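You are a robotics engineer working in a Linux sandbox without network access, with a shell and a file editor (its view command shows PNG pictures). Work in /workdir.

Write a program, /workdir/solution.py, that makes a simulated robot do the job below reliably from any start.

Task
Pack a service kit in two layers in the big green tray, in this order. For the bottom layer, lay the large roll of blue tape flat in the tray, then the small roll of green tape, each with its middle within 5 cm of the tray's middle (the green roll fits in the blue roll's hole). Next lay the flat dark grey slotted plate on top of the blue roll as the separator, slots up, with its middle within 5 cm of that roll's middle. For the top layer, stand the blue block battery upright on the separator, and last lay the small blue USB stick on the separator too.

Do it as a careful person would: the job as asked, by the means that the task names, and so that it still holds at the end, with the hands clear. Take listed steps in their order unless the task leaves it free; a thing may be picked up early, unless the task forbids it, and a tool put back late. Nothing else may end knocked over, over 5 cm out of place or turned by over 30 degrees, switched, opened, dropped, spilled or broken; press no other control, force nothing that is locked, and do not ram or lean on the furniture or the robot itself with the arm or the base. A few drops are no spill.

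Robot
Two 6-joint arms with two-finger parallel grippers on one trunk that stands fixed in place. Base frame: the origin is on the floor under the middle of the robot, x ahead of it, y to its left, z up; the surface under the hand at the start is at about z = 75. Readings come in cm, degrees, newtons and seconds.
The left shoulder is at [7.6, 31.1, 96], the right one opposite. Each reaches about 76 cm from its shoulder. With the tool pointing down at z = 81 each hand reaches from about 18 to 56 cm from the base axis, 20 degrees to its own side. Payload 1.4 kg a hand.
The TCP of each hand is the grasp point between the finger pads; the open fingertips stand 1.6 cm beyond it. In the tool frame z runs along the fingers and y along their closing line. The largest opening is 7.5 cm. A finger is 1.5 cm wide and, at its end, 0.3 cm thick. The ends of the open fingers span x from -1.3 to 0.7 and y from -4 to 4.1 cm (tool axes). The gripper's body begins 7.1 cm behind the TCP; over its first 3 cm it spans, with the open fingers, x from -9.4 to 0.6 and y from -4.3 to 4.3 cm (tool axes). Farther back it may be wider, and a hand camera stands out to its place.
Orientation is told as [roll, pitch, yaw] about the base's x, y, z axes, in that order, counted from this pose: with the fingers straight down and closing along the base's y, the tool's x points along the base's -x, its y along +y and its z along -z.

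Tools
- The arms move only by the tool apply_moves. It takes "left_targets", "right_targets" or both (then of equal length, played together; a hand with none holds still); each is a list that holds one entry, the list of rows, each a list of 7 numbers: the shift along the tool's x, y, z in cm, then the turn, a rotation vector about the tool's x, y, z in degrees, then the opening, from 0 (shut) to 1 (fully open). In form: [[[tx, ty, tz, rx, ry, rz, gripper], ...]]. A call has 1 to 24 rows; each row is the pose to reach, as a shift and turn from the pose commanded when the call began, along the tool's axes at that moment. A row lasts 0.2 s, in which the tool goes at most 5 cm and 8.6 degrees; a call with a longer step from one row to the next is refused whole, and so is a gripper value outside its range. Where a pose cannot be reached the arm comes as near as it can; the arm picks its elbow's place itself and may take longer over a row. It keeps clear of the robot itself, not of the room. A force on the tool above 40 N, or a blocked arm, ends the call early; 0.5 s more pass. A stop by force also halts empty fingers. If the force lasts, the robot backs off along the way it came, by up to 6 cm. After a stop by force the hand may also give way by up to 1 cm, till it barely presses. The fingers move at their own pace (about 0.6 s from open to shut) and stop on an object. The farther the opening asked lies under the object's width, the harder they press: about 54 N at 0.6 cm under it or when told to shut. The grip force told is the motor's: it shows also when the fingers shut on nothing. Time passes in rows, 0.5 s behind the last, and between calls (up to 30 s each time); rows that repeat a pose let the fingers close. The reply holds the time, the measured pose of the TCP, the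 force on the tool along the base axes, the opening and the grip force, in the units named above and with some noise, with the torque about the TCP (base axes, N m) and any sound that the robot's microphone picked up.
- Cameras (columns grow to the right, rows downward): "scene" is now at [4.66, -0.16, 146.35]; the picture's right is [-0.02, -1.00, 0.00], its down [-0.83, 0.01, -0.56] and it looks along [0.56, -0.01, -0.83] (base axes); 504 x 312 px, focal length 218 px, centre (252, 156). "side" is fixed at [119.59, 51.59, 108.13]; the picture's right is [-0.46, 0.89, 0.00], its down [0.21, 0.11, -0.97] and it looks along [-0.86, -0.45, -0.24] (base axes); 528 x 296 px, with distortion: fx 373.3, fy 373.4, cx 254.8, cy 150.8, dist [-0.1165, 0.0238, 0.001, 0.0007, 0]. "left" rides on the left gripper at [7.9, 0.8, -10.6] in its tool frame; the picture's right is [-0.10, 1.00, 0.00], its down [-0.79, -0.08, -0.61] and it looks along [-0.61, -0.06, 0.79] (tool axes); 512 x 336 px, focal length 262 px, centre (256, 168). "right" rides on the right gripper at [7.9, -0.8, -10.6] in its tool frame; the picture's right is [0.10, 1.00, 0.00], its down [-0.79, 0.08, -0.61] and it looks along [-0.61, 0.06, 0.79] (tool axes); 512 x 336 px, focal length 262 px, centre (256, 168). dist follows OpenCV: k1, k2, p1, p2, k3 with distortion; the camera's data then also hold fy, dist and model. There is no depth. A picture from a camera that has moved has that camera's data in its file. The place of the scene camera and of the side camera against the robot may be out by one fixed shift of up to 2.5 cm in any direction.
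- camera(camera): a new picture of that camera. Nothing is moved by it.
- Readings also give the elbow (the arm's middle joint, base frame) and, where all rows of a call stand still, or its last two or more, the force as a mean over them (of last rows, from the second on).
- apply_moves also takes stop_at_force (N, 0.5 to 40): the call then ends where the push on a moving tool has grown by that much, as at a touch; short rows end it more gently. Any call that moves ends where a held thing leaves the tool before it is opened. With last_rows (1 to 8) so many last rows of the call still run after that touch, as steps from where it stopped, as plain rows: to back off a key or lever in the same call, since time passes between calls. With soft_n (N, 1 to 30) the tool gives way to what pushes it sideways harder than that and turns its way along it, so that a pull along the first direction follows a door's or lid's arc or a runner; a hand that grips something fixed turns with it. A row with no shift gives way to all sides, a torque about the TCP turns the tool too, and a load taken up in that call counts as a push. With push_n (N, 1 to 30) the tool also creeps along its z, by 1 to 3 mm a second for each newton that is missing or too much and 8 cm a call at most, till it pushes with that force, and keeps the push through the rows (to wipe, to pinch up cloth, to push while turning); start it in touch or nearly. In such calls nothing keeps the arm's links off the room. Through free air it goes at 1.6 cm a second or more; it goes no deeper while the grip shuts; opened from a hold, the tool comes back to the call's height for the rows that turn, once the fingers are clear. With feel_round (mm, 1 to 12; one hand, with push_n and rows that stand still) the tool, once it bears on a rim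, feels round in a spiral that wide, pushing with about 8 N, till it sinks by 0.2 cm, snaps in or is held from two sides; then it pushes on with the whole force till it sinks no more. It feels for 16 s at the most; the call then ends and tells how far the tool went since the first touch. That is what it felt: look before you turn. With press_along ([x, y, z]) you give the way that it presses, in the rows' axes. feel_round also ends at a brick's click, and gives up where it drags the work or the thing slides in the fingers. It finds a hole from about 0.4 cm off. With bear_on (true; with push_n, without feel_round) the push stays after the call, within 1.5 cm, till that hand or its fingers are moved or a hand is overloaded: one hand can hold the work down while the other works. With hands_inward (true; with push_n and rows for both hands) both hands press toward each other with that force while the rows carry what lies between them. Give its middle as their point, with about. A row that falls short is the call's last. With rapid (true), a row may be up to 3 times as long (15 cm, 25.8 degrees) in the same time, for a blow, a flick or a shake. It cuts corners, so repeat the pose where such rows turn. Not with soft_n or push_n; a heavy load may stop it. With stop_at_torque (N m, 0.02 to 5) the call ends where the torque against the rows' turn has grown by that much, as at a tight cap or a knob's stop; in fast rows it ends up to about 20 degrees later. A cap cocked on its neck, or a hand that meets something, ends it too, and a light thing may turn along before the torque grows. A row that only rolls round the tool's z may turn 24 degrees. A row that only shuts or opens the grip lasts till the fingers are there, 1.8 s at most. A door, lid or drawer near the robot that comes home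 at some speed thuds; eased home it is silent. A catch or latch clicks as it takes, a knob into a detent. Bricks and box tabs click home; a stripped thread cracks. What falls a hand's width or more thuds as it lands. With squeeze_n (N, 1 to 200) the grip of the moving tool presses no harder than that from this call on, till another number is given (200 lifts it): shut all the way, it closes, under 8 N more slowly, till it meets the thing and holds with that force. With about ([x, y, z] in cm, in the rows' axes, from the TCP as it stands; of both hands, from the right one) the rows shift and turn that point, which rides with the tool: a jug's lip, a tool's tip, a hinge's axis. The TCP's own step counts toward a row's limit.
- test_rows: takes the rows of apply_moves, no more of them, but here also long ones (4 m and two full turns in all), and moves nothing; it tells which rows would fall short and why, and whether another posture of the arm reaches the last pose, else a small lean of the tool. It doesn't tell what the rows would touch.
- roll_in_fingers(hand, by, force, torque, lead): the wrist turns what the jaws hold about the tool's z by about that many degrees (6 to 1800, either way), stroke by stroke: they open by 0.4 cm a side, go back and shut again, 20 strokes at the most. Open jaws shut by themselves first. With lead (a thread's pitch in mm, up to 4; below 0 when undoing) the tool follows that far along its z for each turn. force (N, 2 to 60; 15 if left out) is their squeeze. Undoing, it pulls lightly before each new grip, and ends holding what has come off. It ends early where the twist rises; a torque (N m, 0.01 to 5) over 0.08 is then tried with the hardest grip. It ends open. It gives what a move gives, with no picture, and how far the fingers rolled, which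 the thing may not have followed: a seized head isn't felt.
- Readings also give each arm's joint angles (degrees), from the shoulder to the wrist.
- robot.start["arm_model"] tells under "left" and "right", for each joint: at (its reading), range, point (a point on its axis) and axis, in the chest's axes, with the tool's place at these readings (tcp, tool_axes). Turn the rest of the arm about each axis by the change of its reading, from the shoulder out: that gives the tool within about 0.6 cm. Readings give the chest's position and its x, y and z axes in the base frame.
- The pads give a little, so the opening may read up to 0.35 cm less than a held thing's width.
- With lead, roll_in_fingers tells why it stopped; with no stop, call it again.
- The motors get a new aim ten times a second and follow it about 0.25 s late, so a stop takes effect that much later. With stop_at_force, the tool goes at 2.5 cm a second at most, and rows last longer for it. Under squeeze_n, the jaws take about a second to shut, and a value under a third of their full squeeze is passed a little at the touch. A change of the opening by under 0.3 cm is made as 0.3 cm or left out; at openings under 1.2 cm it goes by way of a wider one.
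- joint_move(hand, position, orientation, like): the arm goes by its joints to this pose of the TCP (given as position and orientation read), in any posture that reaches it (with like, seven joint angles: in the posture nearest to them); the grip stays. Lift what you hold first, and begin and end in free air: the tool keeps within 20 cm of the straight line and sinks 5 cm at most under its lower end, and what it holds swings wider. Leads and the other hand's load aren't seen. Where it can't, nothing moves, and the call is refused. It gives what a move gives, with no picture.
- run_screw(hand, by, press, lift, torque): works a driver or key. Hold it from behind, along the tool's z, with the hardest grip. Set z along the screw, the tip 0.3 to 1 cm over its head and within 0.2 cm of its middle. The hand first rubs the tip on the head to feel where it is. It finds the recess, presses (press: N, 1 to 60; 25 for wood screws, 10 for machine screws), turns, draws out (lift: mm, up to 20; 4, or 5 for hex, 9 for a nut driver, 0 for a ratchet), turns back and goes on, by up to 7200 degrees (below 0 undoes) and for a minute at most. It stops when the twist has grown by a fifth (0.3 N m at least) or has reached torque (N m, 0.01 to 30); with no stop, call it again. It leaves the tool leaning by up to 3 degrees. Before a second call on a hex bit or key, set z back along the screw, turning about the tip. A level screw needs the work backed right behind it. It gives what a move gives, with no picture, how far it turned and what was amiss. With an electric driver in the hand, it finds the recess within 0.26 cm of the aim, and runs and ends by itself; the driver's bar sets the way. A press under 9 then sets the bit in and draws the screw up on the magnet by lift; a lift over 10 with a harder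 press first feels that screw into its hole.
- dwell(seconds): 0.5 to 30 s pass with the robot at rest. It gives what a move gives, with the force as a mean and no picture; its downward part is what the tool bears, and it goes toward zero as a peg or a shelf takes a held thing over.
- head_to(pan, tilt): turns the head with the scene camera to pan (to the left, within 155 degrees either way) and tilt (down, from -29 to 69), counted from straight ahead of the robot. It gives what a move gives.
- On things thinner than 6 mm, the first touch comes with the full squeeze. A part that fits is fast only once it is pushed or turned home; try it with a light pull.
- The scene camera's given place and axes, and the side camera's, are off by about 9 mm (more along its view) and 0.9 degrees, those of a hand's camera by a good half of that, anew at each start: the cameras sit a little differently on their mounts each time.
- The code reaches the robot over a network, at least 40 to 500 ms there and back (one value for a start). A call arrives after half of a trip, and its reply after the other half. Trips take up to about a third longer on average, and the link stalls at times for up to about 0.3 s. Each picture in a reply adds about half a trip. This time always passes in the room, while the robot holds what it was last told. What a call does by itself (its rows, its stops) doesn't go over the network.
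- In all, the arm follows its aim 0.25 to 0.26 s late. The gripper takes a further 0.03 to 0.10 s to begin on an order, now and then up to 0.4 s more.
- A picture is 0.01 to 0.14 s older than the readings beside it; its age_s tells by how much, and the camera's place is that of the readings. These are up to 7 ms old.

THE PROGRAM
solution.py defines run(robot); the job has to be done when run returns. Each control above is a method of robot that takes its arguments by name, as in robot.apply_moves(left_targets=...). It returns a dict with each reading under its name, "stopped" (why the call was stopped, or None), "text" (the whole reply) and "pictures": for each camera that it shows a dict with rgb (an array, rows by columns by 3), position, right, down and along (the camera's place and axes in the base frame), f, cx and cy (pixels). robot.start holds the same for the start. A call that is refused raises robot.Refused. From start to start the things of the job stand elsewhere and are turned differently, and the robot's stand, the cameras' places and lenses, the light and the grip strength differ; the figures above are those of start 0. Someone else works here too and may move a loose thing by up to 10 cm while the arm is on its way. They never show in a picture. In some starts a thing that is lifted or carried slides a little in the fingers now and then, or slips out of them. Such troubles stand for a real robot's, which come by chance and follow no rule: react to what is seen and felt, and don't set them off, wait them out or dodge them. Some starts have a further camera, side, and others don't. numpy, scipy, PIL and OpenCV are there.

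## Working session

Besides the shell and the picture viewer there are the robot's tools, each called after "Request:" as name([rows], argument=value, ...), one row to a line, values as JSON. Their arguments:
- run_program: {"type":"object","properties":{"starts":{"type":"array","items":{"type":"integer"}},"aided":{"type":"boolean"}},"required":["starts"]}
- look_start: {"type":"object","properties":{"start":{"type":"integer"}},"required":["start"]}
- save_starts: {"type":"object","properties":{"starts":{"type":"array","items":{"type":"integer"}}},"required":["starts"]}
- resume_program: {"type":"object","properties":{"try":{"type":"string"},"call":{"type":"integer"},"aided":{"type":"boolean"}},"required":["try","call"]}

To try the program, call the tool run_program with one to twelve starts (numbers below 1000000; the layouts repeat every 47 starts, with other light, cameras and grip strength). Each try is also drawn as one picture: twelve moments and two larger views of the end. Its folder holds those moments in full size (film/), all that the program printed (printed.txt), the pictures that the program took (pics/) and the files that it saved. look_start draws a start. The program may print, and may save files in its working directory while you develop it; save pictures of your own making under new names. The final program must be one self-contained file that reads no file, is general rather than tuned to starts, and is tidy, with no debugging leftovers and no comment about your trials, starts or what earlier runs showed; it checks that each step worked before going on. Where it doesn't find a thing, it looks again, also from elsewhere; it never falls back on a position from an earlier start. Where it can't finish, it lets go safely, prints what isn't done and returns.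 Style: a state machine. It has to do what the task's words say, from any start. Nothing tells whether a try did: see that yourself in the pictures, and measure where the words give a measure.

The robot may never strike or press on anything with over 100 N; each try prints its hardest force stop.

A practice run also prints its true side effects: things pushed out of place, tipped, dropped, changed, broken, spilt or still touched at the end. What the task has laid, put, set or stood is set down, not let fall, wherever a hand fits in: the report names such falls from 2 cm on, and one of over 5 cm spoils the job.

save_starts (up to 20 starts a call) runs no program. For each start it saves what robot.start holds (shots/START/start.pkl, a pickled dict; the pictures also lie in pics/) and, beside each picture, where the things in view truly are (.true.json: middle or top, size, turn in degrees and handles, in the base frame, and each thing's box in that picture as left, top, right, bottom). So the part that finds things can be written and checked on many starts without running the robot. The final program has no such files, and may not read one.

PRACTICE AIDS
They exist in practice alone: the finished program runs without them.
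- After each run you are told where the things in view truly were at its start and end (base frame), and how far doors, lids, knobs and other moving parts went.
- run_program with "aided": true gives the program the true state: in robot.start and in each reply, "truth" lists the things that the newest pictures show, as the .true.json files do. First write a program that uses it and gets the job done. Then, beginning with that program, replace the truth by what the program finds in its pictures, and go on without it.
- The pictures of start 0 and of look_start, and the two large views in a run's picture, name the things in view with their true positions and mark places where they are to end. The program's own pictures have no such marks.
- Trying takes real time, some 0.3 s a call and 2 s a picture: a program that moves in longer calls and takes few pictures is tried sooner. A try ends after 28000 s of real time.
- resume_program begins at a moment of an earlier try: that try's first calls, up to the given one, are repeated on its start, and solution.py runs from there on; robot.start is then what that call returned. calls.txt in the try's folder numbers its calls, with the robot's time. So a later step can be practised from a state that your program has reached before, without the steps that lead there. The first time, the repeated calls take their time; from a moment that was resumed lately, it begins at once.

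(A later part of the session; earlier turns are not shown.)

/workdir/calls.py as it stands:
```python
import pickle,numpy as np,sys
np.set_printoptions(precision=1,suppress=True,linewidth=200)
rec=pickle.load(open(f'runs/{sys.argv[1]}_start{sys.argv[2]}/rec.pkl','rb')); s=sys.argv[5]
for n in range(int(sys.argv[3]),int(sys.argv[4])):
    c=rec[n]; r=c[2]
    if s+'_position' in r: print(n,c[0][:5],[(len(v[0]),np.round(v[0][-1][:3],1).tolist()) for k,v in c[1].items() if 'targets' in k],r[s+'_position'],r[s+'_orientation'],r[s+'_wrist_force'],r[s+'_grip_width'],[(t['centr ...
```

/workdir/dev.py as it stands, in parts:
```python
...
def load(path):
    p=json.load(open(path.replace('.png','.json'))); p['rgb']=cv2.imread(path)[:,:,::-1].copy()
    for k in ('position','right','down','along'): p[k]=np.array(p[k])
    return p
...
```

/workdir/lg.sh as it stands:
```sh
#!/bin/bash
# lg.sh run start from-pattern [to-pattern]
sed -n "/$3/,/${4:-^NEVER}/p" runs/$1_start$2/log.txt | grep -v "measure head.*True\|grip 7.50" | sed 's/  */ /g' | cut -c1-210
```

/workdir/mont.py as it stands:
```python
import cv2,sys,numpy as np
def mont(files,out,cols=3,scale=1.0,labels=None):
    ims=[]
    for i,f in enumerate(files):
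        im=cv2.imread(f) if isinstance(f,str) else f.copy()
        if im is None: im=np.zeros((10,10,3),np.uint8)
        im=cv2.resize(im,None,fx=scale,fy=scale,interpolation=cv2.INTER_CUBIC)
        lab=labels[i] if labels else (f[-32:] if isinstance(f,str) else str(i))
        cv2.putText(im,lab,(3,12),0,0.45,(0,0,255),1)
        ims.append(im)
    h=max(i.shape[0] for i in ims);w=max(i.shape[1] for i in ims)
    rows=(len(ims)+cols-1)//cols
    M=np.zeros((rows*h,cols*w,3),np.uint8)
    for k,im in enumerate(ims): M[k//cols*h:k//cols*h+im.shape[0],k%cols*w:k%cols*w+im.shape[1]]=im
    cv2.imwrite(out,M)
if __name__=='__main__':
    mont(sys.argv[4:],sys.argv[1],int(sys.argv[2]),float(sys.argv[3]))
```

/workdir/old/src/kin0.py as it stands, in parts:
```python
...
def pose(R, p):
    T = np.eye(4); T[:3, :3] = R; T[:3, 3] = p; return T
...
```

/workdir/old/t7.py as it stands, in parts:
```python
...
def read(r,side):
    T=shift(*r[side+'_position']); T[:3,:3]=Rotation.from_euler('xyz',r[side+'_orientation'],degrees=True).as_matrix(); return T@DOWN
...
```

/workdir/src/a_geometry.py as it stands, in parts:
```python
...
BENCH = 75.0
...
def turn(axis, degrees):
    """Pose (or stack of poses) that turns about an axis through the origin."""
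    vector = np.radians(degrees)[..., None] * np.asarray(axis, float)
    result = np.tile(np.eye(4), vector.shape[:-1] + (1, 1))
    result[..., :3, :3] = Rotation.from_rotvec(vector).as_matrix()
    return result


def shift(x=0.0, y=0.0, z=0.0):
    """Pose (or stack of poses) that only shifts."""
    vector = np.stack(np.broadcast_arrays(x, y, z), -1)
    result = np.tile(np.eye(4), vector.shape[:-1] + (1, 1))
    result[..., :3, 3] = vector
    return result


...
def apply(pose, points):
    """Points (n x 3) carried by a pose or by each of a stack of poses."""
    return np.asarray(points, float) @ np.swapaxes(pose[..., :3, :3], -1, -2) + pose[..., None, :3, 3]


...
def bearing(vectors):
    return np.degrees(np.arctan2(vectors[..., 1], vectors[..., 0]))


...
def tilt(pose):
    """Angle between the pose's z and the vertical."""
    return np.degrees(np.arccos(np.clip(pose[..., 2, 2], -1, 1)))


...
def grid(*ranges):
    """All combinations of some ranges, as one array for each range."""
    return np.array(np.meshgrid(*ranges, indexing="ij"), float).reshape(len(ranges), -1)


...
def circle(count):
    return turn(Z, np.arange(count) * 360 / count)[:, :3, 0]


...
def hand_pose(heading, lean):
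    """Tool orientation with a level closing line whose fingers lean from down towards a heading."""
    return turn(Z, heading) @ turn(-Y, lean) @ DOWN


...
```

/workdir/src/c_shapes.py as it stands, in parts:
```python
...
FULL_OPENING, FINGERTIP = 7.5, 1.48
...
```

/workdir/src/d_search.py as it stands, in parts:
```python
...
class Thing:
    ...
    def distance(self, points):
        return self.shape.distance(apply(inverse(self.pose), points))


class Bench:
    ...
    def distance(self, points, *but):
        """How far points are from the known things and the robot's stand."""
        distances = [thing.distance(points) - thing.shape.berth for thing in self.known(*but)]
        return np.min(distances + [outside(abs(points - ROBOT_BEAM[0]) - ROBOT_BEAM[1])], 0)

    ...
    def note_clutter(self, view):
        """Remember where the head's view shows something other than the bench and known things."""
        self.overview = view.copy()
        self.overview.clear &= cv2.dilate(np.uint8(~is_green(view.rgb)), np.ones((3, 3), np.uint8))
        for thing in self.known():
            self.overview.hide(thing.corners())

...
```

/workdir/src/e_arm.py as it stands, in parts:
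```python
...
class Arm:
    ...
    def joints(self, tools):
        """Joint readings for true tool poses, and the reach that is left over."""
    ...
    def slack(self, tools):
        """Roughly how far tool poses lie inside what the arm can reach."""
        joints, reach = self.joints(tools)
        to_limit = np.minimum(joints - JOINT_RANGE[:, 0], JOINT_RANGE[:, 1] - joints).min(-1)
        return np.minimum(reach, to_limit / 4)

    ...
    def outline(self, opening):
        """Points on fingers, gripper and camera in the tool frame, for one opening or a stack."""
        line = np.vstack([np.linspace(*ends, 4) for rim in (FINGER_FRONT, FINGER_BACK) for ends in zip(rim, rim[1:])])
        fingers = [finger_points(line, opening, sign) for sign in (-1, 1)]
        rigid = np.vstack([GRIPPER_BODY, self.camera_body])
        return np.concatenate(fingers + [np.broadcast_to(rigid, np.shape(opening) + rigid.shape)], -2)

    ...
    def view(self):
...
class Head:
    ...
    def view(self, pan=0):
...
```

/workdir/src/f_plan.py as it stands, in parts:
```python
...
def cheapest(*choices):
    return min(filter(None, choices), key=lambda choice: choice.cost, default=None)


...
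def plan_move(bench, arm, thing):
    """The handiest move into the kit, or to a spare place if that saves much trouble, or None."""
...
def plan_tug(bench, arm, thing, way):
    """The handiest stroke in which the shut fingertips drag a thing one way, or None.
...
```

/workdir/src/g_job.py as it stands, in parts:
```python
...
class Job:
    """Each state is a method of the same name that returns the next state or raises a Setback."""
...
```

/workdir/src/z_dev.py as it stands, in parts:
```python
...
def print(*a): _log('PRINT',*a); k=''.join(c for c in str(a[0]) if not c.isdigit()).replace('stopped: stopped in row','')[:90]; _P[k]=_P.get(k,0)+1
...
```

```bash
cd /workdir && python3 calls.py 025 239 208 245 right 'usb stick' | cut -c1-220; ./lg.sh 025 237 "SURVEY" "SURVEY green" | grep -v "final\|SURVEY\|INSPECT\|RECOVER" | head -90
```

```text
209 apply [(20, [-11.0, -1.1, 6.8])] [73.04, -10.79, 92.13] [-53.5, -26.0, 116.7] [-7.8, -1.0, 0.7] 0.0 [([74.5, -9.9, 75.4], 98.0, 0)]
210 apply [(10, [5.0, 6.6, 6.9])] [74.69, -10.39, 81.45] [-53.6, -26.0, 116.8] [-10.4, -2.0, 2.8] 0.0 [([74.5, -9.9, 75.4], 98.0, 0)]
211 dwell [] [74.7, -10.4, 81.45] [-53.6, -26.0, 116.8] [-9.4, -1.9, 2.6] 0.0 [([74.5, -9.9, 75.4], 98.0, 0)]
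213 apply [(6, [1.6, 1.8, 1.8])] [75.24, -10.3, 78.52] [-53.4, -26.1, 116.7] [-14.6, -2.2, 2.8] 0.0 [([74.5, -9.9, 75.4], 98.0, 0)]
214 apply [(2, [0.1, -0.1, 0.0])] [75.44, -10.46, 78.75] [-53.3, -26.4, 116.7] [-13.1, -2.0, 3.0] 0.0 [([74.5, -9.9, 75.4], 98.0, 0)]
215 apply [(1, [0.1, 0.1, 0.1])] [75.43, -10.48, 77.95] [-53.0, -26.4, 116.7] [-12.4, -2.5, 2.0] 0.0 [([74.5, -9.9, 75.5], 98.0, 6)]
216 apply [(1, [0.1, 0.1, 0.1])] [75.27, -10.49, 76.92] [-52.7, -26.3, 116.6] [10.8, 2.4, -3.3] 0.0 [([74.5, -9.9, 75.4], 97.0, 0)]
217 apply [(11, [-5.5, -7.1, -7.6])] [73.72, -10.91, 88.53] [-52.9, -26.3, 116.7] [11.1, 2.0, -0.7] 0.0 [([74.5, -9.9, 75.4], 97.0, 0)]
218 apply [(24, [3.5, 21.1, -51.0])] [30.48, -43.3, 100.27] [1.3, -7.0, -19.7] [1.9, -2.4, 0.7] 0.0 [([74.5, -9.9, 75.4], 97.0, 0)]
219 apply [(6, [4.1, -0.9, -1.0])] [26.26, -42.77, 100.71] [0.1, -3.0, -28.6] [3.5, -1.3, 1.0] 0.0 [([74.5, -9.9, 75.4], 97.0, 0)]
221 apply [(22, [-18.5, 40.7, 10.0])] [62.13, -16.62, 92.16] [1.0, -33.2, 26.8] [-5.5, -0.9, -0.2] 0.0 [([74.5, -9.9, 75.4], 97.0, 0)]
222 apply [(4, [-0.0, 0.0, -0.0])] [62.35, -16.59, 92.22] [0.9, -33.4, 26.8] [-3.9, -1.6, -0.8] 7.49 [([74.5, -9.9, 75.4], 97.0, 0)]
223 dwell [] [62.35, -16.58, 92.21] [0.9, -33.4, 26.9] [-4.0, -0.9, 0.2] 7.49 [([74.5, -9.9, 75.4], 97.0, 0)]
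225 apply [(23, [-10.7, -0.6, 6.4])] [73.69, -11.35, 92.93] [-53.1, -1.2, 133.1] [1.8, -0.4, 1.3] 0.0 [([74.5, -9.9, 75.4], 97.0, 0)]
226 apply [(10, [1.0, 7.6, 7.5])] [75.06, -10.89, 82.06] [-52.8, -1.5, 133.2] [-9.5, -2.2, 0.8] 0.0 [([74.5, -9.9, 75.4], 97.0, 0)]
227 dwell [] [75.07, -10.89, 82.07] [-52.8, -1.4, 133.2] [-8.6, -2.7, 1.1] 0.0 [([74.5, -9.9, 75.4], 97.0, 0)]
229 apply [(7, [-0.2, 2.3, 2.6])] [75.51, -10.13, 78.79] [-53.0, -0.9, 133.9] [-8.6, -2.7, 2.9] 0.0 [([74.5, -9.9, 75.4], 97.0, 0)]
230 apply [(1, [0.0, 0.2, 0.1])] [75.6, -10.09, 78.74] [-53.0, -0.8, 133.9] [3.3, -0.4, -1.0] 0.0 [([74.5, -9.9, 75.4], 97.0, 0)]
231 apply [(1, [0.0, 0.2, 0.1])] [75.31, -10.19, 77.8] [-52.4, -1.2, 133.9] [-10.2, -2.0, 2.1] 0.0 [([74.5, -9.9, 75.5], 97.0, 0)]
232 apply [(1, [0.0, 0.1, 0.2])] [75.61, -10.11, 78.23] [-53.1, -0.8, 133.9] [-9.4, -2.8, 2.7] 0.0 [([74.5, -9.9, 75.4], 97.0, 0)]
233 apply [(1, [0.0, 0.2, 0.1])] [75.62, -10.07, 78.0] [-52.9, -0.9, 133.9] [-13.2, -3.2, 3.3] 0.0 [([74.5, -9.9, 75.4], 97.0, 0)]
234 apply [(1, [0.0, 0.2, 0.1])] [75.63, -10.09, 77.84] [-52.8, -1.0, 133.9] [-6.3, -1.7, 1.8] 0.0 [([74.5, -9.9, 75.4], 97.0, 0)]
235 apply [(1, [0.0, 0.2, 0.1])] [75.7, -10.07, 77.74] [-53.1, -0.8, 133.9] [-8.7, -2.3, 2.2] 0.0 [([74.5, -9.9, 75.4], 97.0, 0)]
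236 apply [(1, [-0.0, 0.2, 0.1])] [75.8, -10.13, 77.51] [-53.3, -0.7, 133.9] [8.4, 1.8, -1.1] 0.0 [([74.5, -9.9, 75.5], 97.0, 3)]
237 apply [(1, [-0.0, 0.2, 0.1])] [76.16, -9.95, 77.64] [-54.7, 0.3, 133.9] [8.5, 1.0, -1.3] 0.0 [([74.7, -9.8, 75.7], 98.0, 19)]
238 apply [(1, [0.0, 0.2, 0.0])] [76.22, -10.12, 77.65] [-55.0, 1.0, 133.8] [12.1, 3.5, -3.3] 0.0 [([74.7, -9.8, 75.7], 98.0, 16)]
239 apply [(1, [-0.0, 0.2, 0.1])] [76.12, -10.09, 77.62] [-54.8, 0.9, 133.8] [9.0, 1.6, -0.8] 0.0 [([74.7, -9.9, 75.7], 98.0, 15)]
240 apply [(1, [-0.0, 0.2, 0.1])] [76.05, -10.09, 77.58] [-54.9, 1.0, 133.8] [8.9, 2.1, 0.0] 0.0 [([74.8, -9.9, 75.7], 98.0, 18)]
241 apply [(1, [-0.0, 0.2, 0.1])] [76.05, -10.12, 77.57] [-55.1, 1.2, 133.8] [8.9, 2.3, 0.4] 0.0 [([74.8, -9.9, 75.7], 98.0, 18)]
242 apply [(18, [-1.4, 2.8, -4.6])] [71.2, -12.18, 77.75] [-55.3, 0.6, 135.0] [6.4, 1.2, -1.7] 0.0 [([70.8, -11.0, 75.4], 100.0, 0)]
243 apply [(12, [-0.0, -11.0, -7.0])] [71.0, -12.29, 87.9] [-54.8, 0.2, 135.0] [0.4, 0.5, -2.0] 0.0 [([70.5, -11.0, 75.4], 100.0, 0)]
244 apply [(24, [-1.3, 18.5, -42.1])] [38.51, -43.08, 97.58] [-1.2, -14.9, 7.0] [-0.2, 2.0, -1.7] 0.0 [([70.5, -11.0, 75.4], 100.0, 0)]
[6] measure hand blue roll True 1.00/1.0/1.00/2 [72.07 30.33 76.25] yaw -0 tilt 0 ERR [ 0.27 -0.17 0.05] yaw 115 truetilt 0
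[7] PLAN blue roll
[7] plan left cost 1.57 lean 42.50 w 1.80 open 4.40 skew 0.00 q [-3.27 70.82 47.75 17.46 96.82 10.29] [ 30.9 35.79 116.31 -16.4 94.3 7.48] place [-1.72 -1.81 -1.85]
[7] GRASP blue roll
[11] confirm blue roll False none [72.07 30.33 76.25] yaw -0 tilt 0 ERR [-4.53 6.93 0.05] yaw 114 truetilt 0
[11] PRINT blue roll, grasp: it is no longer where it was
[18] measure hand blue roll True 1.00/1.0/1.00/1 [76.91 23.38 76.25] yaw 0 tilt 0 ERR [ 0.31 -0.02 0.05] yaw 114 truetilt 0
[18] PLAN blue roll
[18] tug cost 8.59 [73.08 23.75 76.55] [-5.5 0. 0. ] lean 45.00 [ 4.63 75.04 43.03 15.66 77.29 -40.34]
[18] TUG blue roll
[22] confirm blue roll True 1.00/0.9/0.91/0 [76.9 23.54 76.25] yaw -0 tilt 0 ERR [0.3 0.14 0.05] yaw 114 truetilt 0
[27] settle [-0.4 0.06 -0.4 ]
[35] PRINT blue roll, tug: the left arm does not follow its aim
[43] measure hand blue roll True 1.00/1.0/1.00/0 [76.62 23.61 76.25] yaw 0 tilt 0 ERR [0.22 0.21 0.05] yaw 114 truetilt 0
[43] PLAN blue roll
[43] tug cost 8.73 [72.73 23.7 76.55] [-5.5 0. 0. ] lean 45.00 [ 4.94 75.6 41.38 15.49 88.04 0.71]
[43] TUG blue roll
[47] confirm blue roll True 1.00/0.9/0.93/0 [76.72 23.84 76.25] yaw -0 tilt 0 ERR [0.32 0.44 0.05] yaw 114 truetilt 0
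[52] settle [-0.28 0.04 -0.44]
[60] PRINT blue roll, tug: the left arm does not follow its aim
[68] measure hand blue roll True 1.00/1.0/1.00/0 [76.24 23.68 76.25] yaw 0 tilt 0 ERR [0.24 0.28 0.05] yaw 114 truetilt 0
[68] PLAN blue roll
[68] tug cost 8.78 [72.41 24.04 76.55] [-5.5 0. 0. ] lean 45.00 [ 2.35 76.18 39.81 17.92 75.59 -11.91]
[68] TUG blue roll
[72] confirm blue roll True 1.00/0.9/0.91/0 [76.37 23.9 76.25] yaw -0 tilt 0 ERR [0.37 0.5 0.05] yaw 114 truetilt 0
[77] settle [-0.53 0.12 -0.36]
[86] PRINT blue roll, tug: the left arm does not follow its aim
[93] measure hand blue roll True 1.00/1.0/1.00/0 [76.13 23.52 76.25] yaw 0 tilt 0 ERR [0.33 0.02 0.05] yaw 115 truetilt 0
[93] PLAN blue roll
[93] tug cost 8.80 [72.3 23.88 76.55] [-5.5 0. 0. ] lean 45.00 [ 0.33 78.02 37.11 19.13 74.23 16.49]
[93] TUG blue roll
[97] confirm blue roll True 0.99/0.9/0.86/0 [76.18 23.63 76.25] yaw -0 tilt 0 ERR [0.38 0.13 0.05] yaw 115 truetilt 0
[102] settle [-0.11 0. -0.45]
[112] PRINT blue roll, tug: the left arm does not follow its aim
[119] measure hand blue roll True 1.00/1.0/1.00/0 [75.58 23.66 76.25] yaw 0 tilt 0 ERR [0.28 0.16 0.05] yaw 114 truetilt 0
[119] PLAN blue roll
[119] plan left cost 4.68 lean 50.00 w 1.80 open 4.40 skew 0.00 q [ 3.73 77.79 37.92 13.38 102.41 13.28] [ 31.13 35.7 123.84 -31.71 94.38 6.22] place [-1.72 -1.81 -1.85]
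[119] GRASP blue roll
[123] confirm blue roll True 1.00/0.9/0.89/0 [75.66 24.03 76.25] yaw 0 tilt 0 ERR [0.36 0.53 0.05] yaw 114 truetilt 0
[126] settle [-0.07 -0.05 0.31]
[129] settle [-0.04 -0.07 -0.04]
[130] grip 0.00 1.89
[130] CARRY blue roll
[133] SET_DOWN blue roll
[135] heldfit 0.93/0.8/0.26/0 d [-0.26 -0.55 -0.01 0.43 -0.14 -0.05] [46.37 2.19 79.36] yaw -37 tilt 0 ERR [ 0.37 -0.31 -0.04] yaw 110 truetilt 1
[136] settle [ 0.01 -0.01 0.06]
[138] heldfit 0.92/0.8/0.26/0 d [-0.05 -0.06 0.01 0.01 0. -0. ] [46.1 1.99 77.77] yaw -38 tilt 0 ERR [ 0.3 -0.31 -0.03] yaw 110 truetilt 1
[139] settle [ 0.02 -0.07 0.05]
[147] touch [-1.08 -1.79 -0.12 0.35 -0.3 0.01]
[148] grip 3.49 3.50
[149] VERIFY blue roll
[154] measure hand blue roll True 1.00/1.0/1.00/0 [46.44 1.75 76.65] yaw -38 tilt 0 ERR [ 0.34 -0.15 0.05] yaw 109 truetilt 0
[159] measure hand green roll True 1.00/1.0/1.00/0 [43.36 33.85 75.95] yaw 0 tilt 0 ERR [ 0.06 -0.05 0.05] yaw -29 truetilt 0
[159] PLAN green roll
[159] plan left cost 0.05 lean 15.00 w 1.40 open 3.00 skew 0.00 q [ -3.35 30.56 115.52 16.49 87.12 -2.27] [37.83 51.51 76.21 34.83 87.93 0.75] place [-0. 0. -0.3]
[159] GRASP green roll
[163] confirm green roll True 1.00/0.9/0.93/0 [43.29 33.77 75.95] yaw 0 tilt 0 ERR [-0.01 -0.13 0.05] yaw -29 truetilt 0
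[164] settle [ 0.07 -0.06 0.09]
[165] settle [-0.15 -0.05 -0.14]
[166] grip 0.00 1.43
[166] CARRY green roll
[169] SET_DOWN green roll
[171] heldfit 0.89/0.7/0.80/0 d [ 0.69 -0.21 0.04 -0.07 -0.03 0. ] [46.61 1.7 82.24] yaw -38 tilt 0 ERR [ 0.31 -0.2 0.04] yaw -28 truetilt 1
[171] measure hand blue roll True 1.00/0.5/0.62/0 [46.48 1.67 76.65] yaw -38 tilt 0 ERR [ 0.38 -0.23 0.05] yaw 109 truetilt 0
[176] settle [-0.09 -0.01 0.33]
[178] heldfit 0.94/0.7/0.79/0 d [ 0.46 0.35 -0.01 -0.07 0.03 0.06] [46.76 2.04 79.75] yaw -38 tilt 1 ERR [ 0.36 -0.06 0.05] yaw -27 truetilt 0
[178] measure hand blue roll True 1.00/0.6/0.62/0 [46.61 1.83 76.65] yaw -38 tilt 0 ERR [ 0.51 -0.07 0.05] yaw 109 truetilt 0
[180] settle [0.06 0.06 0.04]
[207] touch [-0.9 -1.03 -0.15 -0.04 -0.01 -0.08]
[208] grip 2.12 2.09
[209] VERIFY green roll
[214] measure hand blue roll True 1.00/1.0/0.99/0 [46.64 1.83 76.65] yaw -38 tilt 0 ERR [ 0.54 -0.07 0.05] yaw 109 truetilt 0
[214] measure hand green roll True 1.00/1.0/0.97/0 [46.64 2.27 76.35] yaw -38 tilt 0 ERR [ 0.44 -0.03 0.05] yaw -26 truetilt 0
[270] measure hand battery True 1.00/1.0/0.92/1 [ 56.61 -35.04 77.4 ] yaw 130 tilt 0 ERR [-0.09 0.06 -0. ] yaw 3 truetilt 0
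[270] PLAN battery
[270] plan right cost 1.69 lean 25.00 w 1.70 open 4.30 skew 0.00 q [ -3.09 52.5 73.06 36.78 108.06 45.34] [ 36.26 55.88 58.15 41.97 83.21 -13.69] place [ 3. -1.75 2.9 ]
[270] GRASP battery
[274] confirm battery True 1.00/1.0/0.96/1 [ 56.73 -34.97 77.4 ] yaw 127 tilt 0 ERR [0.03 0.13 0. ] yaw 0 truetilt 0
[275] settle [0.13 0.07 0.22]
[277] settle [ 0.06 -0.02 0.22]
[278] grip 0.00 1.67
[278] CARRY battery
[281] SET_DOWN battery
[283] heldfit 1.00/0.5/0.78/0 d [-0.07 -0.12 -0.93 0.09 0.13 -0.12] [49.83 3.24 84.74] yaw -129 tilt 1 ERR [-0.17 0.44 0.14] yaw -1 truetilt 0
[283] measure hand slotted plate True 0.98/0.4/0.44/2 [46.36 2.12 78.4 ] yaw 52 tilt 0 ERR [-0.04 0.42 0. ] yaw 0 truetilt 0
[288] settle [0.1 0.05 0.1 ]
[290] heldfit 1.00/0.5/0.78/0 d [-0.14 -0.15 -0.07 0.01 0.01 -0.02] [49.49 3.4 82.39] yaw -128 tilt 0 ERR [-0.01 0.4 -0.01] yaw -2 truetilt 1
[290] measure hand slotted plate True 0.98/0.4/0.49/0 [46.42 2.08 78.4 ] yaw 52 tilt 0 ERR [0.02 0.38 0. ] yaw 0 truetilt 0
[293] settle [0.07 0.02 0.08]
[301] touch [ 0.72 -1.05 0.03 0.14 0.17 -0.02]
```

```bash
cd /workdir && python3 calls.py 025 237 18 38 left 'masking tape' | cut -c1-220; python3 - <<'E'
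import pickle
rec=pickle.load(open('runs/025_start237/rec.pkl','rb'))
for n in (27,34,35):
    r=rec[n][2]; print(n,r['text'][:900]); print(r['left_joint angles'])
print(rec[35][1])
rec=pickle.load(open('runs/025_start239/rec.pkl','rb'))
for n in range(213,218):
    r=rec[n][2]; print(n,r['time'],r['right_joint angles'],r['right_elbow'],r['right_position'])
for n in range(229,242):
    r=rec[n][2]; print(n,r['time'],r['right_joint angles'],r['right_elbow'],r['right_position'])
print(rec[216][2]['text'])
E
```

```text
19 apply [(10, [-10.6, -1.7, 16.3])] [72.02, 23.87, 88.72] [27.6, -41.0, -60.9] [-12.0, 1.6, -1.1] 0.0 [([76.6, 23.4, 76.2], -114.0, 0)]
20 apply [(8, [4.7, -2.3, 5.8])] [72.93, 23.78, 81.32] [27.6, -41.0, -60.9] [-3.7, -0.2, 1.4] 0.0 [([76.6, 23.4, 76.2], -114.0, 0)]
21 dwell [] [72.93, 23.78, 81.31] [27.6, -41.0, -60.9] [-2.9, 1.4, 1.3] 0.0 [([76.6, 23.4, 76.2], -114.0, 0)]
23 apply [(6, [1.9, -1.0, 1.8])] [73.24, 23.81, 79.03] [29.1, -41.6, -61.8] [-1.9, 0.5, 1.9] 0.0 [([76.6, 23.4, 76.2], -114.0, 0)]
24 apply [(2, [0.4, -0.3, 0.1])] [73.31, 23.78, 78.96] [29.6, -41.0, -61.9] [-1.3, 0.8, 2.9] 0.0 [([76.6, 23.4, 76.2], -114.0, 0)]
25 apply [(2, [0.4, -0.3, -0.0])] [73.38, 23.83, 78.89] [29.8, -41.3, -62.1] [4.8, 0.4, 2.5] 0.0 [([76.6, 23.4, 76.2], -114.0, 0)]
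26 apply [(2, [0.2, -0.3, -0.3])] [73.37, 23.83, 78.91] [29.7, -41.2, -62.0] [7.5, 0.1, 1.3] 0.0 [([76.6, 23.4, 76.2], -114.0, 0)]
27 apply [(2, [0.2, -0.3, -0.3])] [73.23, 23.78, 78.89] [29.4, -41.1, -61.9] [3.3, 1.0, 1.7] 0.0 [([76.5, 23.4, 76.2], -114.0, 0)]
28 apply [(1, [0.2, -0.1, 0.1])] [73.23, 23.89, 78.87] [29.4, -41.1, -61.8] [9.3, -1.0, 1.2] 0.0 [([76.5, 23.4, 76.2], -114.0, 0)]
29 apply [(1, [0.1, -0.1, 0.1])] [73.22, 23.86, 78.89] [29.7, -41.2, -62.0] [10.5, -1.2, 1.5] 0.0 [([76.5, 23.4, 76.2], -114.0, 0)]
30 apply [(1, [0.2, -0.1, 0.1])] [73.2, 23.84, 78.89] [30.0, -41.4, -62.2] [10.9, -0.6, 2.2] 0.0 [([76.5, 23.4, 76.2], -114.0, 0)]
31 apply [(1, [0.2, -0.1, 0.1])] [73.19, 23.86, 78.85] [29.9, -41.3, -62.2] [6.0, 0.6, 2.2] 0.0 [([76.5, 23.4, 76.2], -114.0, 0)]
32 apply [(1, [0.2, -0.1, 0.1])] [73.18, 23.83, 78.83] [30.2, -41.5, -62.4] [-0.7, 0.0, 2.9] 0.0 [([76.5, 23.4, 76.2], -114.0, 0)]
33 apply [(1, [0.2, -0.1, 0.1])] [73.19, 23.81, 78.86] [30.4, -41.6, -62.5] [7.8, -0.8, 3.0] 0.0 [([76.5, 23.4, 76.2], -114.0, 0)]
34 apply [(1, [0.2, -0.1, 0.1])] [73.18, 23.8, 78.83] [30.6, -41.7, -62.7] [6.8, -0.8, 2.8] 0.0 [([76.4, 23.4, 76.2], -114.0, 0)]
35 apply [(1, [0.2, -0.1, 0.1])] [73.17, 23.85, 78.84] [30.9, -41.8, -62.9] [7.4, -0.6, 2.8] 0.0 [([76.4, 23.4, 76.2], -114.0, 0)]
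36 apply [(11, [-8.4, 5.3, -6.9])] [73.01, 23.86, 85.92] [29.9, -41.3, -62.2] [-2.2, 0.1, -2.2] 0.0 [([76.4, 23.4, 76.2], -114.0, 0)]
37 apply [(24, [19.7, -10.5, -47.4])] [26.39, 42.64, 99.94] [-1.7, -3.1, 25.4] [4.4, 2.6, 2.0] 0.0 [([76.4, 23.4, 76.2], -114.0, 0)]
27 time: 57.1
left_position: [73.23, 23.78, 78.89]
left_orientation: [29.4, -41.1, -61.9]
left_wrist_force: [3.3, 1.0, 1.7]
left_moment: [-0.02, -0.02, 0.03]
left_grip_width: 0.0
left_gripper_force: 37.4
left_joint angles: [4.6, 73.3, 0.0, 44.1, 14.9, 77.5, -40.5]
left_elbow: [33.2, 27.81, 103.6]
right_position: [26.09, -41.99, 99.88]
right_orientation: [-0.2, 0.0, -24.9]
right_wrist_force: [1.2, -0.4, 1.3]
right_moment: [-0.01, -0.02, -0.02]
right_grip_width: 7.5
right_gripper_force: 0.0
right_joint angles: [-29.9, 1.3, 0.0, 99.0, 79.7, 90.2, -5.0]
right_elbow: [8.3, -31.29, 122.4]
left joints allow a turn about the tool's z of: [70.0, -160.0]
chest position: [-0.01, -0.0, 95.99]
chest axes: [[1.0, 0.0, 0.0], [0.0, 1.0, 0.0], [0.0, 0.0, 1.0]]
head pan, tilt: [0.1, 53.9]
[4.6, 73.3, 0.0, 44.1, 14.9, 77.5, -40.5]
34 time: 64.3
left_position: [73.18, 23.8, 78.83]
left_orientation: [30.6, -41.7, -62.7]
left_wrist_force: [6.8, -0.8, 2.8]
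left_moment: [0.06, 0.06, 0.06]
left_grip_width: 0.0
left_gripper_force: 38.1
left_joint angles: [4.6, 72.1, 0.0, 47.3, 11.8, 77.5, -40.5]
left_elbow: [33.02, 27.8, 104.1]
right_position: [26.08, -41.98, 99.88]
right_orientation: [-0.2, 0.0, -24.9]
right_wrist_force: [2.0, -0.2, -0.1]
right_moment: [-0.03, 0.0, -0.05]
right_grip_width: 7.5
right_gripper_force: 0.2
right_joint angles: [-29.9, 1.3, 0.0, 99.0, 79.7, 90.2, -5.0]
right_elbow: [8.2, -31.29, 122.41]
left joints allow a turn about the tool's z of: [70.0, -160.0]
chest position: [-0.02, -0.0, 95.99]
chest axes: [[1.0, 0.0, 0.0001], [0.0, 1.0, 0.0], [-0.0001, 0.0, 1.0]]
head pan, tilt: [0.1, 53.9]
[4.6, 72.1, 0.0, 47.3, 11.8, 77.5, -40.5]
35 time: 65.3
left_position: [73.17, 23.85, 78.84]
left_orientation: [30.9, -41.8, -62.9]
left_wrist_force: [7.4, -0.6, 2.8]
left_moment: [0.03, 0.05, 0.06]
left_grip_width: 0.0
left_gripper_force: 37.6
left_joint angles: [4.5, 71.8, 0.0, 48.1, 11.1, 77.5, -40.5]
left_elbow: [33.0, 27.89, 104.18]
right_position: [26.08, -41.98, 99.88]
right_orientation: [-0.2, 0.0, -24.9]
right_wrist_force: [0.6, -0.4, 0.5]
right_moment: [0.0, -0.02, -0.09]
right_grip_width: 7.5
right_gripper_force: 0.1
right_joint angles: [-29.9, 1.3, 0.0, 99.0, 79.7, 90.2, -5.0]
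right_elbow: [8.2, -31.29, 122.41]
left joints allow a turn about the tool's z of: [70.0, -160.0]
chest position: [-0.02, -0.0, 95.99]
chest axes: [[1.0, 0.0, 0.0001], [0.0, 1.0, 0.0], [-0.0001, 0.0, 1.0]]
head pan, tilt: [0.1, 53.9]
[4.5, 71.8, 0.0, 48.1, 11.1, 77.5, -40.5]
{'left_targets': [[[0.1692567412563335, -0.1005224759225598, 0.08928256520177769, -7.526580980935368e-16, 1.6698346722349006e-15, 1.126403698292088e-15, 0.0]]]}
213 341.2 [13.0, 85.0, 0.0, 29.2, 12.6, 63.6, -76.9] [33.59, -23.62, 98.29] [75.24, -10.3, 78.52]
214 342.4 [12.8, 86.2, 0.0, 26.0, 14.7, 63.2, -76.9] [33.6, -23.69, 97.7] [75.44, -10.46, 78.75]
215 343.4 [12.8, 88.0, 0.0, 24.0, 15.2, 63.2, -77.1] [33.7, -23.72, 96.89] [75.43, -10.48, 77.95]
216 344.5 [12.8, 88.9, 0.0, 24.1, 14.4, 63.3, -77.2] [33.71, -23.71, 96.49] [75.27, -10.49, 76.92]
217 347.5 [12.7, 68.0, 0.0, 40.1, 19.1, 63.2, -77.2] [31.8, -24.2, 105.89] [73.72, -10.91, 88.53]
229 382.6 [13.6, 84.6, 0.0, 29.9, 16.8, 65.7, -108.8] [33.5, -23.4, 98.5] [75.51, -10.13, 78.79]
230 383.5 [13.6, 85.4, 0.0, 28.5, 17.3, 65.7, -108.8] [33.51, -23.4, 98.1] [75.6, -10.09, 78.74]
231 384.6 [13.5, 85.7, 0.0, 29.4, 16.8, 65.7, -108.8] [33.48, -23.4, 97.99] [75.31, -10.19, 77.8]
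232 385.5 [13.6, 86.1, 0.0, 28.2, 16.9, 65.7, -108.8] [33.5, -23.41, 97.81] [75.61, -10.11, 78.23]
233 386.5 [13.6, 87.1, 0.0, 26.6, 17.6, 65.7, -108.8] [33.6, -23.29, 97.29] [75.62, -10.07, 78.0]
234 387.5 [13.6, 87.4, 0.0, 26.2, 17.9, 65.7, -108.8] [33.61, -23.3, 97.19] [75.63, -10.09, 77.84]
235 388.4 [13.6, 87.9, 0.0, 25.7, 17.6, 65.7, -108.8] [33.6, -23.28, 96.98] [75.7, -10.07, 77.74]
236 389.4 [13.5, 88.8, 0.0, 24.5, 17.7, 65.7, -108.8] [33.61, -23.42, 96.63] [75.8, -10.13, 77.51]
237 390.3 [13.6, 89.1, 0.0, 25.0, 15.3, 65.8, -108.9] [33.6, -23.3, 96.39] [76.16, -9.95, 77.64]
238 391.3 [13.5, 88.3, 0.0, 27.0, 13.6, 66.1, -109.2] [33.62, -23.4, 96.81] [76.22, -10.12, 77.65]
239 392.3 [13.6, 87.8, 0.0, 27.9, 13.3, 66.2, -109.2] [33.61, -23.3, 97.0] [76.12, -10.09, 77.62]
240 393.2 [13.6, 87.1, 0.0, 29.6, 12.3, 66.2, -109.3] [33.6, -23.3, 97.29] [76.05, -10.09, 77.58]
241 394.2 [13.6, 86.7, 0.0, 30.5, 11.5, 66.3, -109.3] [33.61, -23.3, 97.5] [76.05, -10.12, 77.57]
time: 344.5
left_position: [26.28, 41.83, 100.11]
left_orientation: [-1.0, 1.0, 25.9]
left_wrist_force: [0.0, -0.2, 0.2]
left_moment: [-0.02, -0.04, -0.01]
left_grip_width: 7.5
left_gripper_force: 0.0
left_joint angles: [-30.1, 2.5, 0.0, 97.5, 81.1, 89.1, -4.2]
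left_elbow: [8.71, 31.59, 122.4]
right_position: [75.27, -10.49, 76.92]
right_orientation: [-52.7, -26.3, 116.6]
right_wrist_force: [10.8, 2.4, -3.3]
right_moment: [0.04, 0.0, 0.02]
right_grip_width: 0.0
right_gripper_force: 0.0
right_joint angles: [12.8, 88.9, 0.0, 24.1, 14.4, 63.3, -77.2]
right_elbow: [33.71, -23.71, 96.49]
right joints allow a turn about the tool's z of: [0.0, -40.0]
chest position: [-0.0, 0.02, 96.01]
chest axes: [[1.0, 0.0, 0.0], [0.0, 1.0, 0.0], [0.0, 0.0, 1.0]]
head pan, tilt: [0.1, 53.9]
stops so far: 1, the hardest at 40 N
stopped in row 1 (right hand): the force on the tool passed its limit at 40 N (the readings are from after the stop); the commanded pose is now the measured one
```

```bash
cd /workdir && cat devlib.py | head -80; cat > t52.py <<'E'
import sys
exec(open('devlib.py').read())
def scene(run,n,cal):
    rec=pickle.load(open(f'runs/{run}/rec.pkl','rb')); ds=pickle.load(open(f'runs/{run}/ds.pkl','rb'))
    e=[e for e in ds if e['n']<=n][-1]
    hv=[r[2] for r in rec[:n+1] if r[0]=='camera' and r[1]['camera']=='scene'][-1]
    class R:
        start=rec[0][2]
        def head_to(s,**k): pass
        def camera(s,camera): return hv
    j=Job(R()); b=j.bench
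    for t in [b.tray]+b.kit: t.pose,t.packed,t.handled=e['known'][t.name]; t.set_down=t.packed
    for a in j.arms: a.reading=a.rest
    b.note_clutter(j.head.view())
    j.arms[1].calibration.errors=np.array(cal,float)
    return j,b
if __name__=='__main__':
  for n in (236,265):
    j,b=scene('025_start157',n,[-0.02,0,-0.23,-3.94,0.03,-5.58,-0.27]); a=j.arms[1]; t=b.stick
    t.pose=shift(70.4,-7.1,75.45)@turn(Z,-171)
    print(n,b.tray.pose[:3,3],plan_move(b,a,t))
    for w in circle(12):
        k=plan_tug(b,a,t,w)
        if k: print(w.round(1),k.cost,180-tilt(k.start),a.joints(k.start))
    base=b.tray.pose
    if n==236:
      for d in circle(8):
        b.tray.pose=shift(*4*d)@base
        k=cheapest(*(plan_tug(b,a,t,w) for w in circle(12))); m=plan_move(b,a,t); print('tray',d.round(1),k and k.cost,m and m.cost)
E
python3 t52.py
```

```text
import glob,pickle,json,time
for f in sorted(glob.glob('src/[a-y]_*.py')): exec(compile(open(f).read(),f,'exec'))
from mont import mont
np.set_printoptions(precision=2,suppress=True,linewidth=200)
NAMES={'masking tape':BLUE_ROLL,'insulating tape':GREEN_ROLL,'memory tray':PLATE,'pass tray':TRAY,'block battery':BATTERY,'usb stick':STICK}
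def truth(s):
    tr={t['name']:shift(*t['centre'])@turn(Z,t['yaw']) for f in glob.glob(f'shots/{s}/pics/000_*.true.json') for t in json.load(open(f))['things'] if t['name'] in NAMES}
    for n in tr: tr[n][2,3]=75+NAMES[n].half[2]
    return tr
def overlay(v,pairs,S=1.25):
    im=cv2.resize(np.clip(v.rgb*(.6+.4*v.clear[...,None]),0,255).astype(np.uint8)[:,:,::-1],None,fx=S,fy=S,interpolation=cv2.INTER_CUBIC)
    for sh,T in pairs:
        E=sh.edges((inverse(T)@v.camera)[:3,3],True); P,_,o,f=match_edges(v,E,T,2)
        for u,oo,ff in zip(v.project(P),o,f): cv2.circle(im,tuple((((u+.5)*S-.5)*16).astype(int)),12,(0,255,255) if ff and abs(oo)<1.3 else (0,0,255),-1,cv2.LINE_AA,4)
    return im
def _read(r,side):
    T=shift(*r[side+'_position']); T[:3,:3]=Rotation.from_euler('xyz',r[side+'_orientation'],degrees=True).as_matrix(); return T@DOWN
def _mount(side): return shift(7.95,-.79*MIRROR[side],-10.63)@turn(Z,90-5.6*MIRROR[side])@turn(X,-37.75)
def _calib(pic,side):
    return fit(View(pic,_mount(side),Calibration([.4,.4,.4,.5,.5,.5])),Fingers(7.51),np.eye(4),np.zeros(6)).camera
def _jac(side,T):
    q=joints_for(side,T)[0]; T0=tool_at(side,q); return np.array([difference(T0,t) for t in tool_at(side,q+.1*np.eye(6))]).T*10
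def _handview(pic,r,side,M,cal):
    T=_read(r,side); j=_jac(side,T); j[3:]-=_jac(side,shift(42,-30*MIRROR[side],85)@DOWN)[3:]; E=np.c_[j,np.eye(6)[:,3:]]
    T=nudge(E@cal.errors,T[:3,3])@T; v=View(pic,T@M,cal,E,T[:3,3])
    for sg in (-1,1): v.hide(apply(T,finger_points(np.vstack([FINGER_FRONT,FINGER_BACK]),r[side+'_grip_width'],sg)))
    v.hide(apply(T,box_points([5,6,.5])+[-4.4,0,-7.1]))
    return v
def _headview(pic):
    C=np.eye(4); C[:3]=np.array([pic[k] for k in('right','down','along','position')]).T
    return View(pic,C,Calibration([.7,.7,.7,1.5,1.5,1.5]))
SHAPE={'blue roll':BLUE_ROLL,'green roll':GREEN_ROLL,'slotted plate':PLATE,'green tray':TRAY,'battery':BATTERY,'USB stick':STICK}
def items(pattern,name=None,kind=None,cam='hand',ns=None):
    for d in sorted(glob.glob('runs/'+pattern)):
        try: ds=pickle.load(open(d+'/ds.pkl','rb'))
        except FileNotFoundError: continue
        rec=pickle.load(open(d+'/rec.pkl','rb')); last=None
        for e in ds:
            if (name and e['name']!=name) or (kind and e['kind']!=kind) or (cam and (cam=='head')!=(len(e['doubt'])==6)) or (ns and e['n'] not in ns) or last==(e['n'],e['name'],e['kind']): continue
            last=(e['n'],e['name'],e['kind']); k=e['n']
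            while not rec[k][2].get('pictures'): k-=1
            pic=list(rec[k][2]['pictures'].values())[0]; c=Calibration(np.ones(len(e['doubt']))); c.doubt=e["doubt"].copy(); c.drift*=0; c.doubt[-1,-1]+=.07*(len(c.doubt)==7 and d<"runs/009")
            v=View(pic,e['camera'],c,e['effect'],e['pivot']); v.clear=np.unpackbits(e['clear'])[:v.clear.size].reshape(v.clear.shape).copy()
            t=e['truth'].get(e['name']); e.setdefault('radius',15); e=dict(e,view=v,tag=f"{d[5:].replace('_start','.')}#{e['n']}",true=shift(*t['centre'])@turn(Z,t['yaw']) if t else None)
            b=Bench()
            for th in [b.tray]+b.kit: th.pose,th.packed,th.handled=e['known'][th.name]
            e['bench']=b; e['thing']=[th for th in [b.tray]+b.kit if th.name==e['name']][0]
            yield e
def zoom(v,sh,T,R=60,S=3):
    im=overlay(v,[(sh,T)],S); u=(np.clip(v.project(T[:3,3]),0,[511,335])*S).astype(int); r=int(R*S)
    return np.ascontiguousarray(np.pad(im,((r,r),(r,r),(0,0)))[u[1]:u[1]+2*r,u[0]:u[0]+2*r])
def show(*pairs,cols=2,name=None,kind=None,cam='hand',S=1.25):
    ims=[];labs=[]
    for pat,ns in pairs:
        for e in items(pat,name,kind,cam,ns=ns):
            ims.append(overlay(e['view'],[(e['thing'].shape,e['guesses'][0])],S)); labs.append(e['tag']+' '+e['name'])
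    mont(ims,'v/a.png',cols,1.0,labs)
def refit(e,standard=None,count=6):
    b,t,v=e['bench'],e['thing'],e['view']; m=b.mask(v,t); g=b.guesses(m,t,e['guesses'][0],e['radius'],count)
    tr=[(x,RESTING,0) for x in g+[b.below(t,e['guesses'][0])]]+([(x,TUMBLED,.12) for x in g+[e['guesses'][0]]] if t.handled else [])
    r=best_fit(m,t.shape,tr,standard or t.shape.standard,True)
    if r: r.colour=ColourMatch(m,t.shape).scores(r.pose[None])[0]; v.camera=r.camera
    return r
236 [43.92  5.34 78.5 ] None
tray [1. 0. 0.] None None
tray [0.7 0.7 0. ] None None
tray [0. 1. 0.] 20.035119195074646 None
tray [-0.7  0.7  0. ] None None
tray [-1.  0.  0.] None None
tray [-0.7 -0.7  0. ] None None
tray [-0. -1.  0.] None None
tray [ 0.7 -0.7  0. ] None None
265 [41.77  6.29 78.5 ] None
```

```bash
cd /workdir && cat > t53.py <<'E'
exec(open('t52.py').read().split("if __name__")[0])
for cal in ([-0.02,0,-0.23,-3.94,0.03,-5.58,-0.27],[0]*7):
 for n in (236,265):
    j,b=scene('025_start157',n,cal); a=j.arms[1]; t=b.stick
    t.pose=shift(70.4,-7.1,75.45)@turn(Z,-171)
    for tip in ([68.8,-5.6,75.5],[70.2,-5.4,75.5],[68.8,-7.3,75.9]):
        aside,lean,roll=grid(np.arange(-75,76,5),np.arange(0,86,2.5),np.arange(-180,180,10))
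        T=shift(*tip)@hand_pose(bearing(t.pose[:3,3]-a.base)+aside,lean)@turn(Z,roll)@shift(z=-FINGERTIP)
        sl=a.slack(T); ok=sl>-0.5; T=T[ok]; o=a.outline(0.); P=apply(T,o)
        room=np.minimum(b.distance(P,t),np.where(o[:,2]>-3,9,P[...,2]-BENCH-.5)).min(1)
        for s0 in (0,0.5,1):
            k=np.where(sl[ok]>s0,room,-9).argmax(); print(n,tip,s0,'room',room[k].round(2),aside[ok][k],lean[ok][k],roll[ok][k],a.joints(T[k])[0].round())
E
python3 t53.py
```

```text
236 [68.8, -5.6, 75.5] 0 room 0.1 -25.0 52.5 80.0 [ 23.  72.  61.   2. 112. 104.]
236 [68.8, -5.6, 75.5] 0.5 room 0.1 -25.0 52.5 80.0 [ 23.  72.  61.   2. 112. 104.]
236 [68.8, -5.6, 75.5] 1 room 0.1 -25.0 52.5 80.0 [ 23.  72.  61.   2. 112. 104.]
236 [70.2, -5.4, 75.5] 0 room 0.06 0.0 57.5 -50.0 [ 24.  77.  51.  -1.  93. -42.]
236 [70.2, -5.4, 75.5] 0.5 room 0.06 0.0 57.5 -50.0 [ 24.  77.  51.  -1.  93. -42.]
236 [70.2, -5.4, 75.5] 1 room 0.06 0.0 57.5 -50.0 [ 24.  77.  51.  -1.  93. -42.]
236 [68.8, -7.3, 75.9] 0 room 0.2 30.0 52.5 -50.0 [ 15.  73.  52.  11.  63. -67.]
236 [68.8, -7.3, 75.9] 0.5 room 0.2 30.0 52.5 -50.0 [ 15.  73.  52.  11.  63. -67.]
236 [68.8, -7.3, 75.9] 1 room 0.2 30.0 52.5 -50.0 [ 15.  73.  52.  11.  63. -67.]
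265 [68.8, -5.6, 75.5] 0 room 0.58 10.0 50.0 60.0 [15. 84. 32. 19. 79. 56.]
265 [68.8, -5.6, 75.5] 0.5 room 0.5 20.0 57.5 90.0 [11. 82. 46.  2. 66. 79.]
265 [68.8, -5.6, 75.5] 1 room 0.36 15.0 55.0 80.0 [12. 79. 48.  4. 72. 72.]
265 [70.2, -5.4, 75.5] 0 room 0.59 15.0 57.5 90.0 [12. 85. 40.  4. 71. 83.]
265 [70.2, -5.4, 75.5] 0.5 room 0.15 15.0 60.0 90.0 [12. 83. 46. -3. 70. 84.]
265 [70.2, -5.4, 75.5] 1 room 0.1 10.0 57.5 80.0 [13. 80. 48. -1. 76. 77.]
265 [68.8, -7.3, 75.9] 0 room 1.12 10.0 47.5 70.0 [13. 83. 32. 23. 78. 64.]
265 [68.8, -7.3, 75.9] 0.5 room 1.06 15.0 50.0 90.0 [11. 80. 43. 14. 72. 80.]
265 [68.8, -7.3, 75.9] 1 room 0.98 15.0 52.5 90.0 [11. 78. 49.  7. 71. 81.]
236 [68.8, -5.6, 75.5] 0 room 0.22 -15.0 32.5 100.0 [ 20.  77.  39.  33.  98. 113.]
236 [68.8, -5.6, 75.5] 0.5 room 0.22 -15.0 32.5 100.0 [ 20.  77.  39.  33.  98. 113.]
236 [68.8, -5.6, 75.5] 1 room 0.22 -15.0 32.5 100.0 [ 20.  77.  39.  33.  98. 113.]
236 [70.2, -5.4, 75.5] 0 room 0.36 25.0 52.5 80.0 [12. 89. 24. 19. 64. 58.]
236 [70.2, -5.4, 75.5] 0.5 room 0.24 30.0 45.0 -50.0 [ 19.  81.  33.  26.  69. -73.]
236 [70.2, -5.4, 75.5] 1 room 0.19 25.0 55.0 90.0 [11. 84. 38.  8. 63. 69.]
236 [68.8, -7.3, 75.9] 0 room 0.61 30.0 47.5 100.0 [ 9. 87. 25. 27. 62. 70.]
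236 [68.8, -7.3, 75.9] 0.5 room 0.56 25.0 45.0 90.0 [11. 84. 30. 27. 67. 64.]
236 [68.8, -7.3, 75.9] 1 room 0.49 30.0 52.5 100.0 [ 9. 82. 41. 13. 59. 72.]
265 [68.8, -5.6, 75.5] 0 room 1.34 25.0 45.0 90.0 [12. 89. 20. 31. 68. 66.]
265 [68.8, -5.6, 75.5] 0.5 room 1.23 25.0 47.5 90.0 [12. 83. 35. 20. 67. 67.]
265 [68.8, -5.6, 75.5] 1 room 1.13 25.0 50.0 90.0 [12. 81. 42. 13. 65. 67.]
265 [70.2, -5.4, 75.5] 0 room 1.64 25.0 50.0 90.0 [12. 94. 14. 27. 65. 67.]
265 [70.2, -5.4, 75.5] 0.5 room 1.34 25.0 52.5 90.0 [11. 86. 32. 15. 64. 68.]
265 [70.2, -5.4, 75.5] 1 room 1.18 20.0 52.5 90.0 [12. 81. 44.  6. 69. 72.]
265 [68.8, -7.3, 75.9] 0 room 1.72 25.0 42.5 100.0 [11. 87. 23. 33. 68. 74.]
265 [68.8, -7.3, 75.9] 0.5 room 1.6 25.0 45.0 100.0 [10. 81. 36. 23. 67. 74.]
265 [68.8, -7.3, 75.9] 1 room 1.6 25.0 45.0 100.0 [10. 81. 36. 23. 67. 74.]
```

```bash
cd /workdir && cat moved.py; time python3 moved.py 2>&1 | tail -80
```

```text
import sys,pickle,glob,numpy as np
for d in sorted(glob.glob('runs/'+sys.argv[1])):
    try: ds=pickle.load(open(d+'/ds.pkl','rb'))
    except FileNotFoundError: continue
    last={}
    for e in ds:
        for n,t in e['truth'].items():
            c=np.array(t['centre'])
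            if n in last and not e['known'][n][2] and np.linalg.norm(c-last[n][0])>1 and c[2]<79:
                a=last[n][0]; print(d[5:],e['n'],n,a[:2],'->',c[:2],f'd{np.linalg.norm(c-a):.1f} r{np.hypot(a[0]-6,a[1]+30):.0f}->{np.hypot(c[0]-6,c[1]+30):.0f} yaw',last[n][1],t['yaw'])
            last[n]=(c,t['yaw'])
Traceback (most recent call last):
  File "/workdir/moved.py", line 2, in <module>
    for d in sorted(glob.glob('runs/'+sys.argv[1])):
                                      ~~~~~~~~^^^
IndexError: list index out of range
real	0m0.188s
user	0m0.232s
sys	0m0.044s
```

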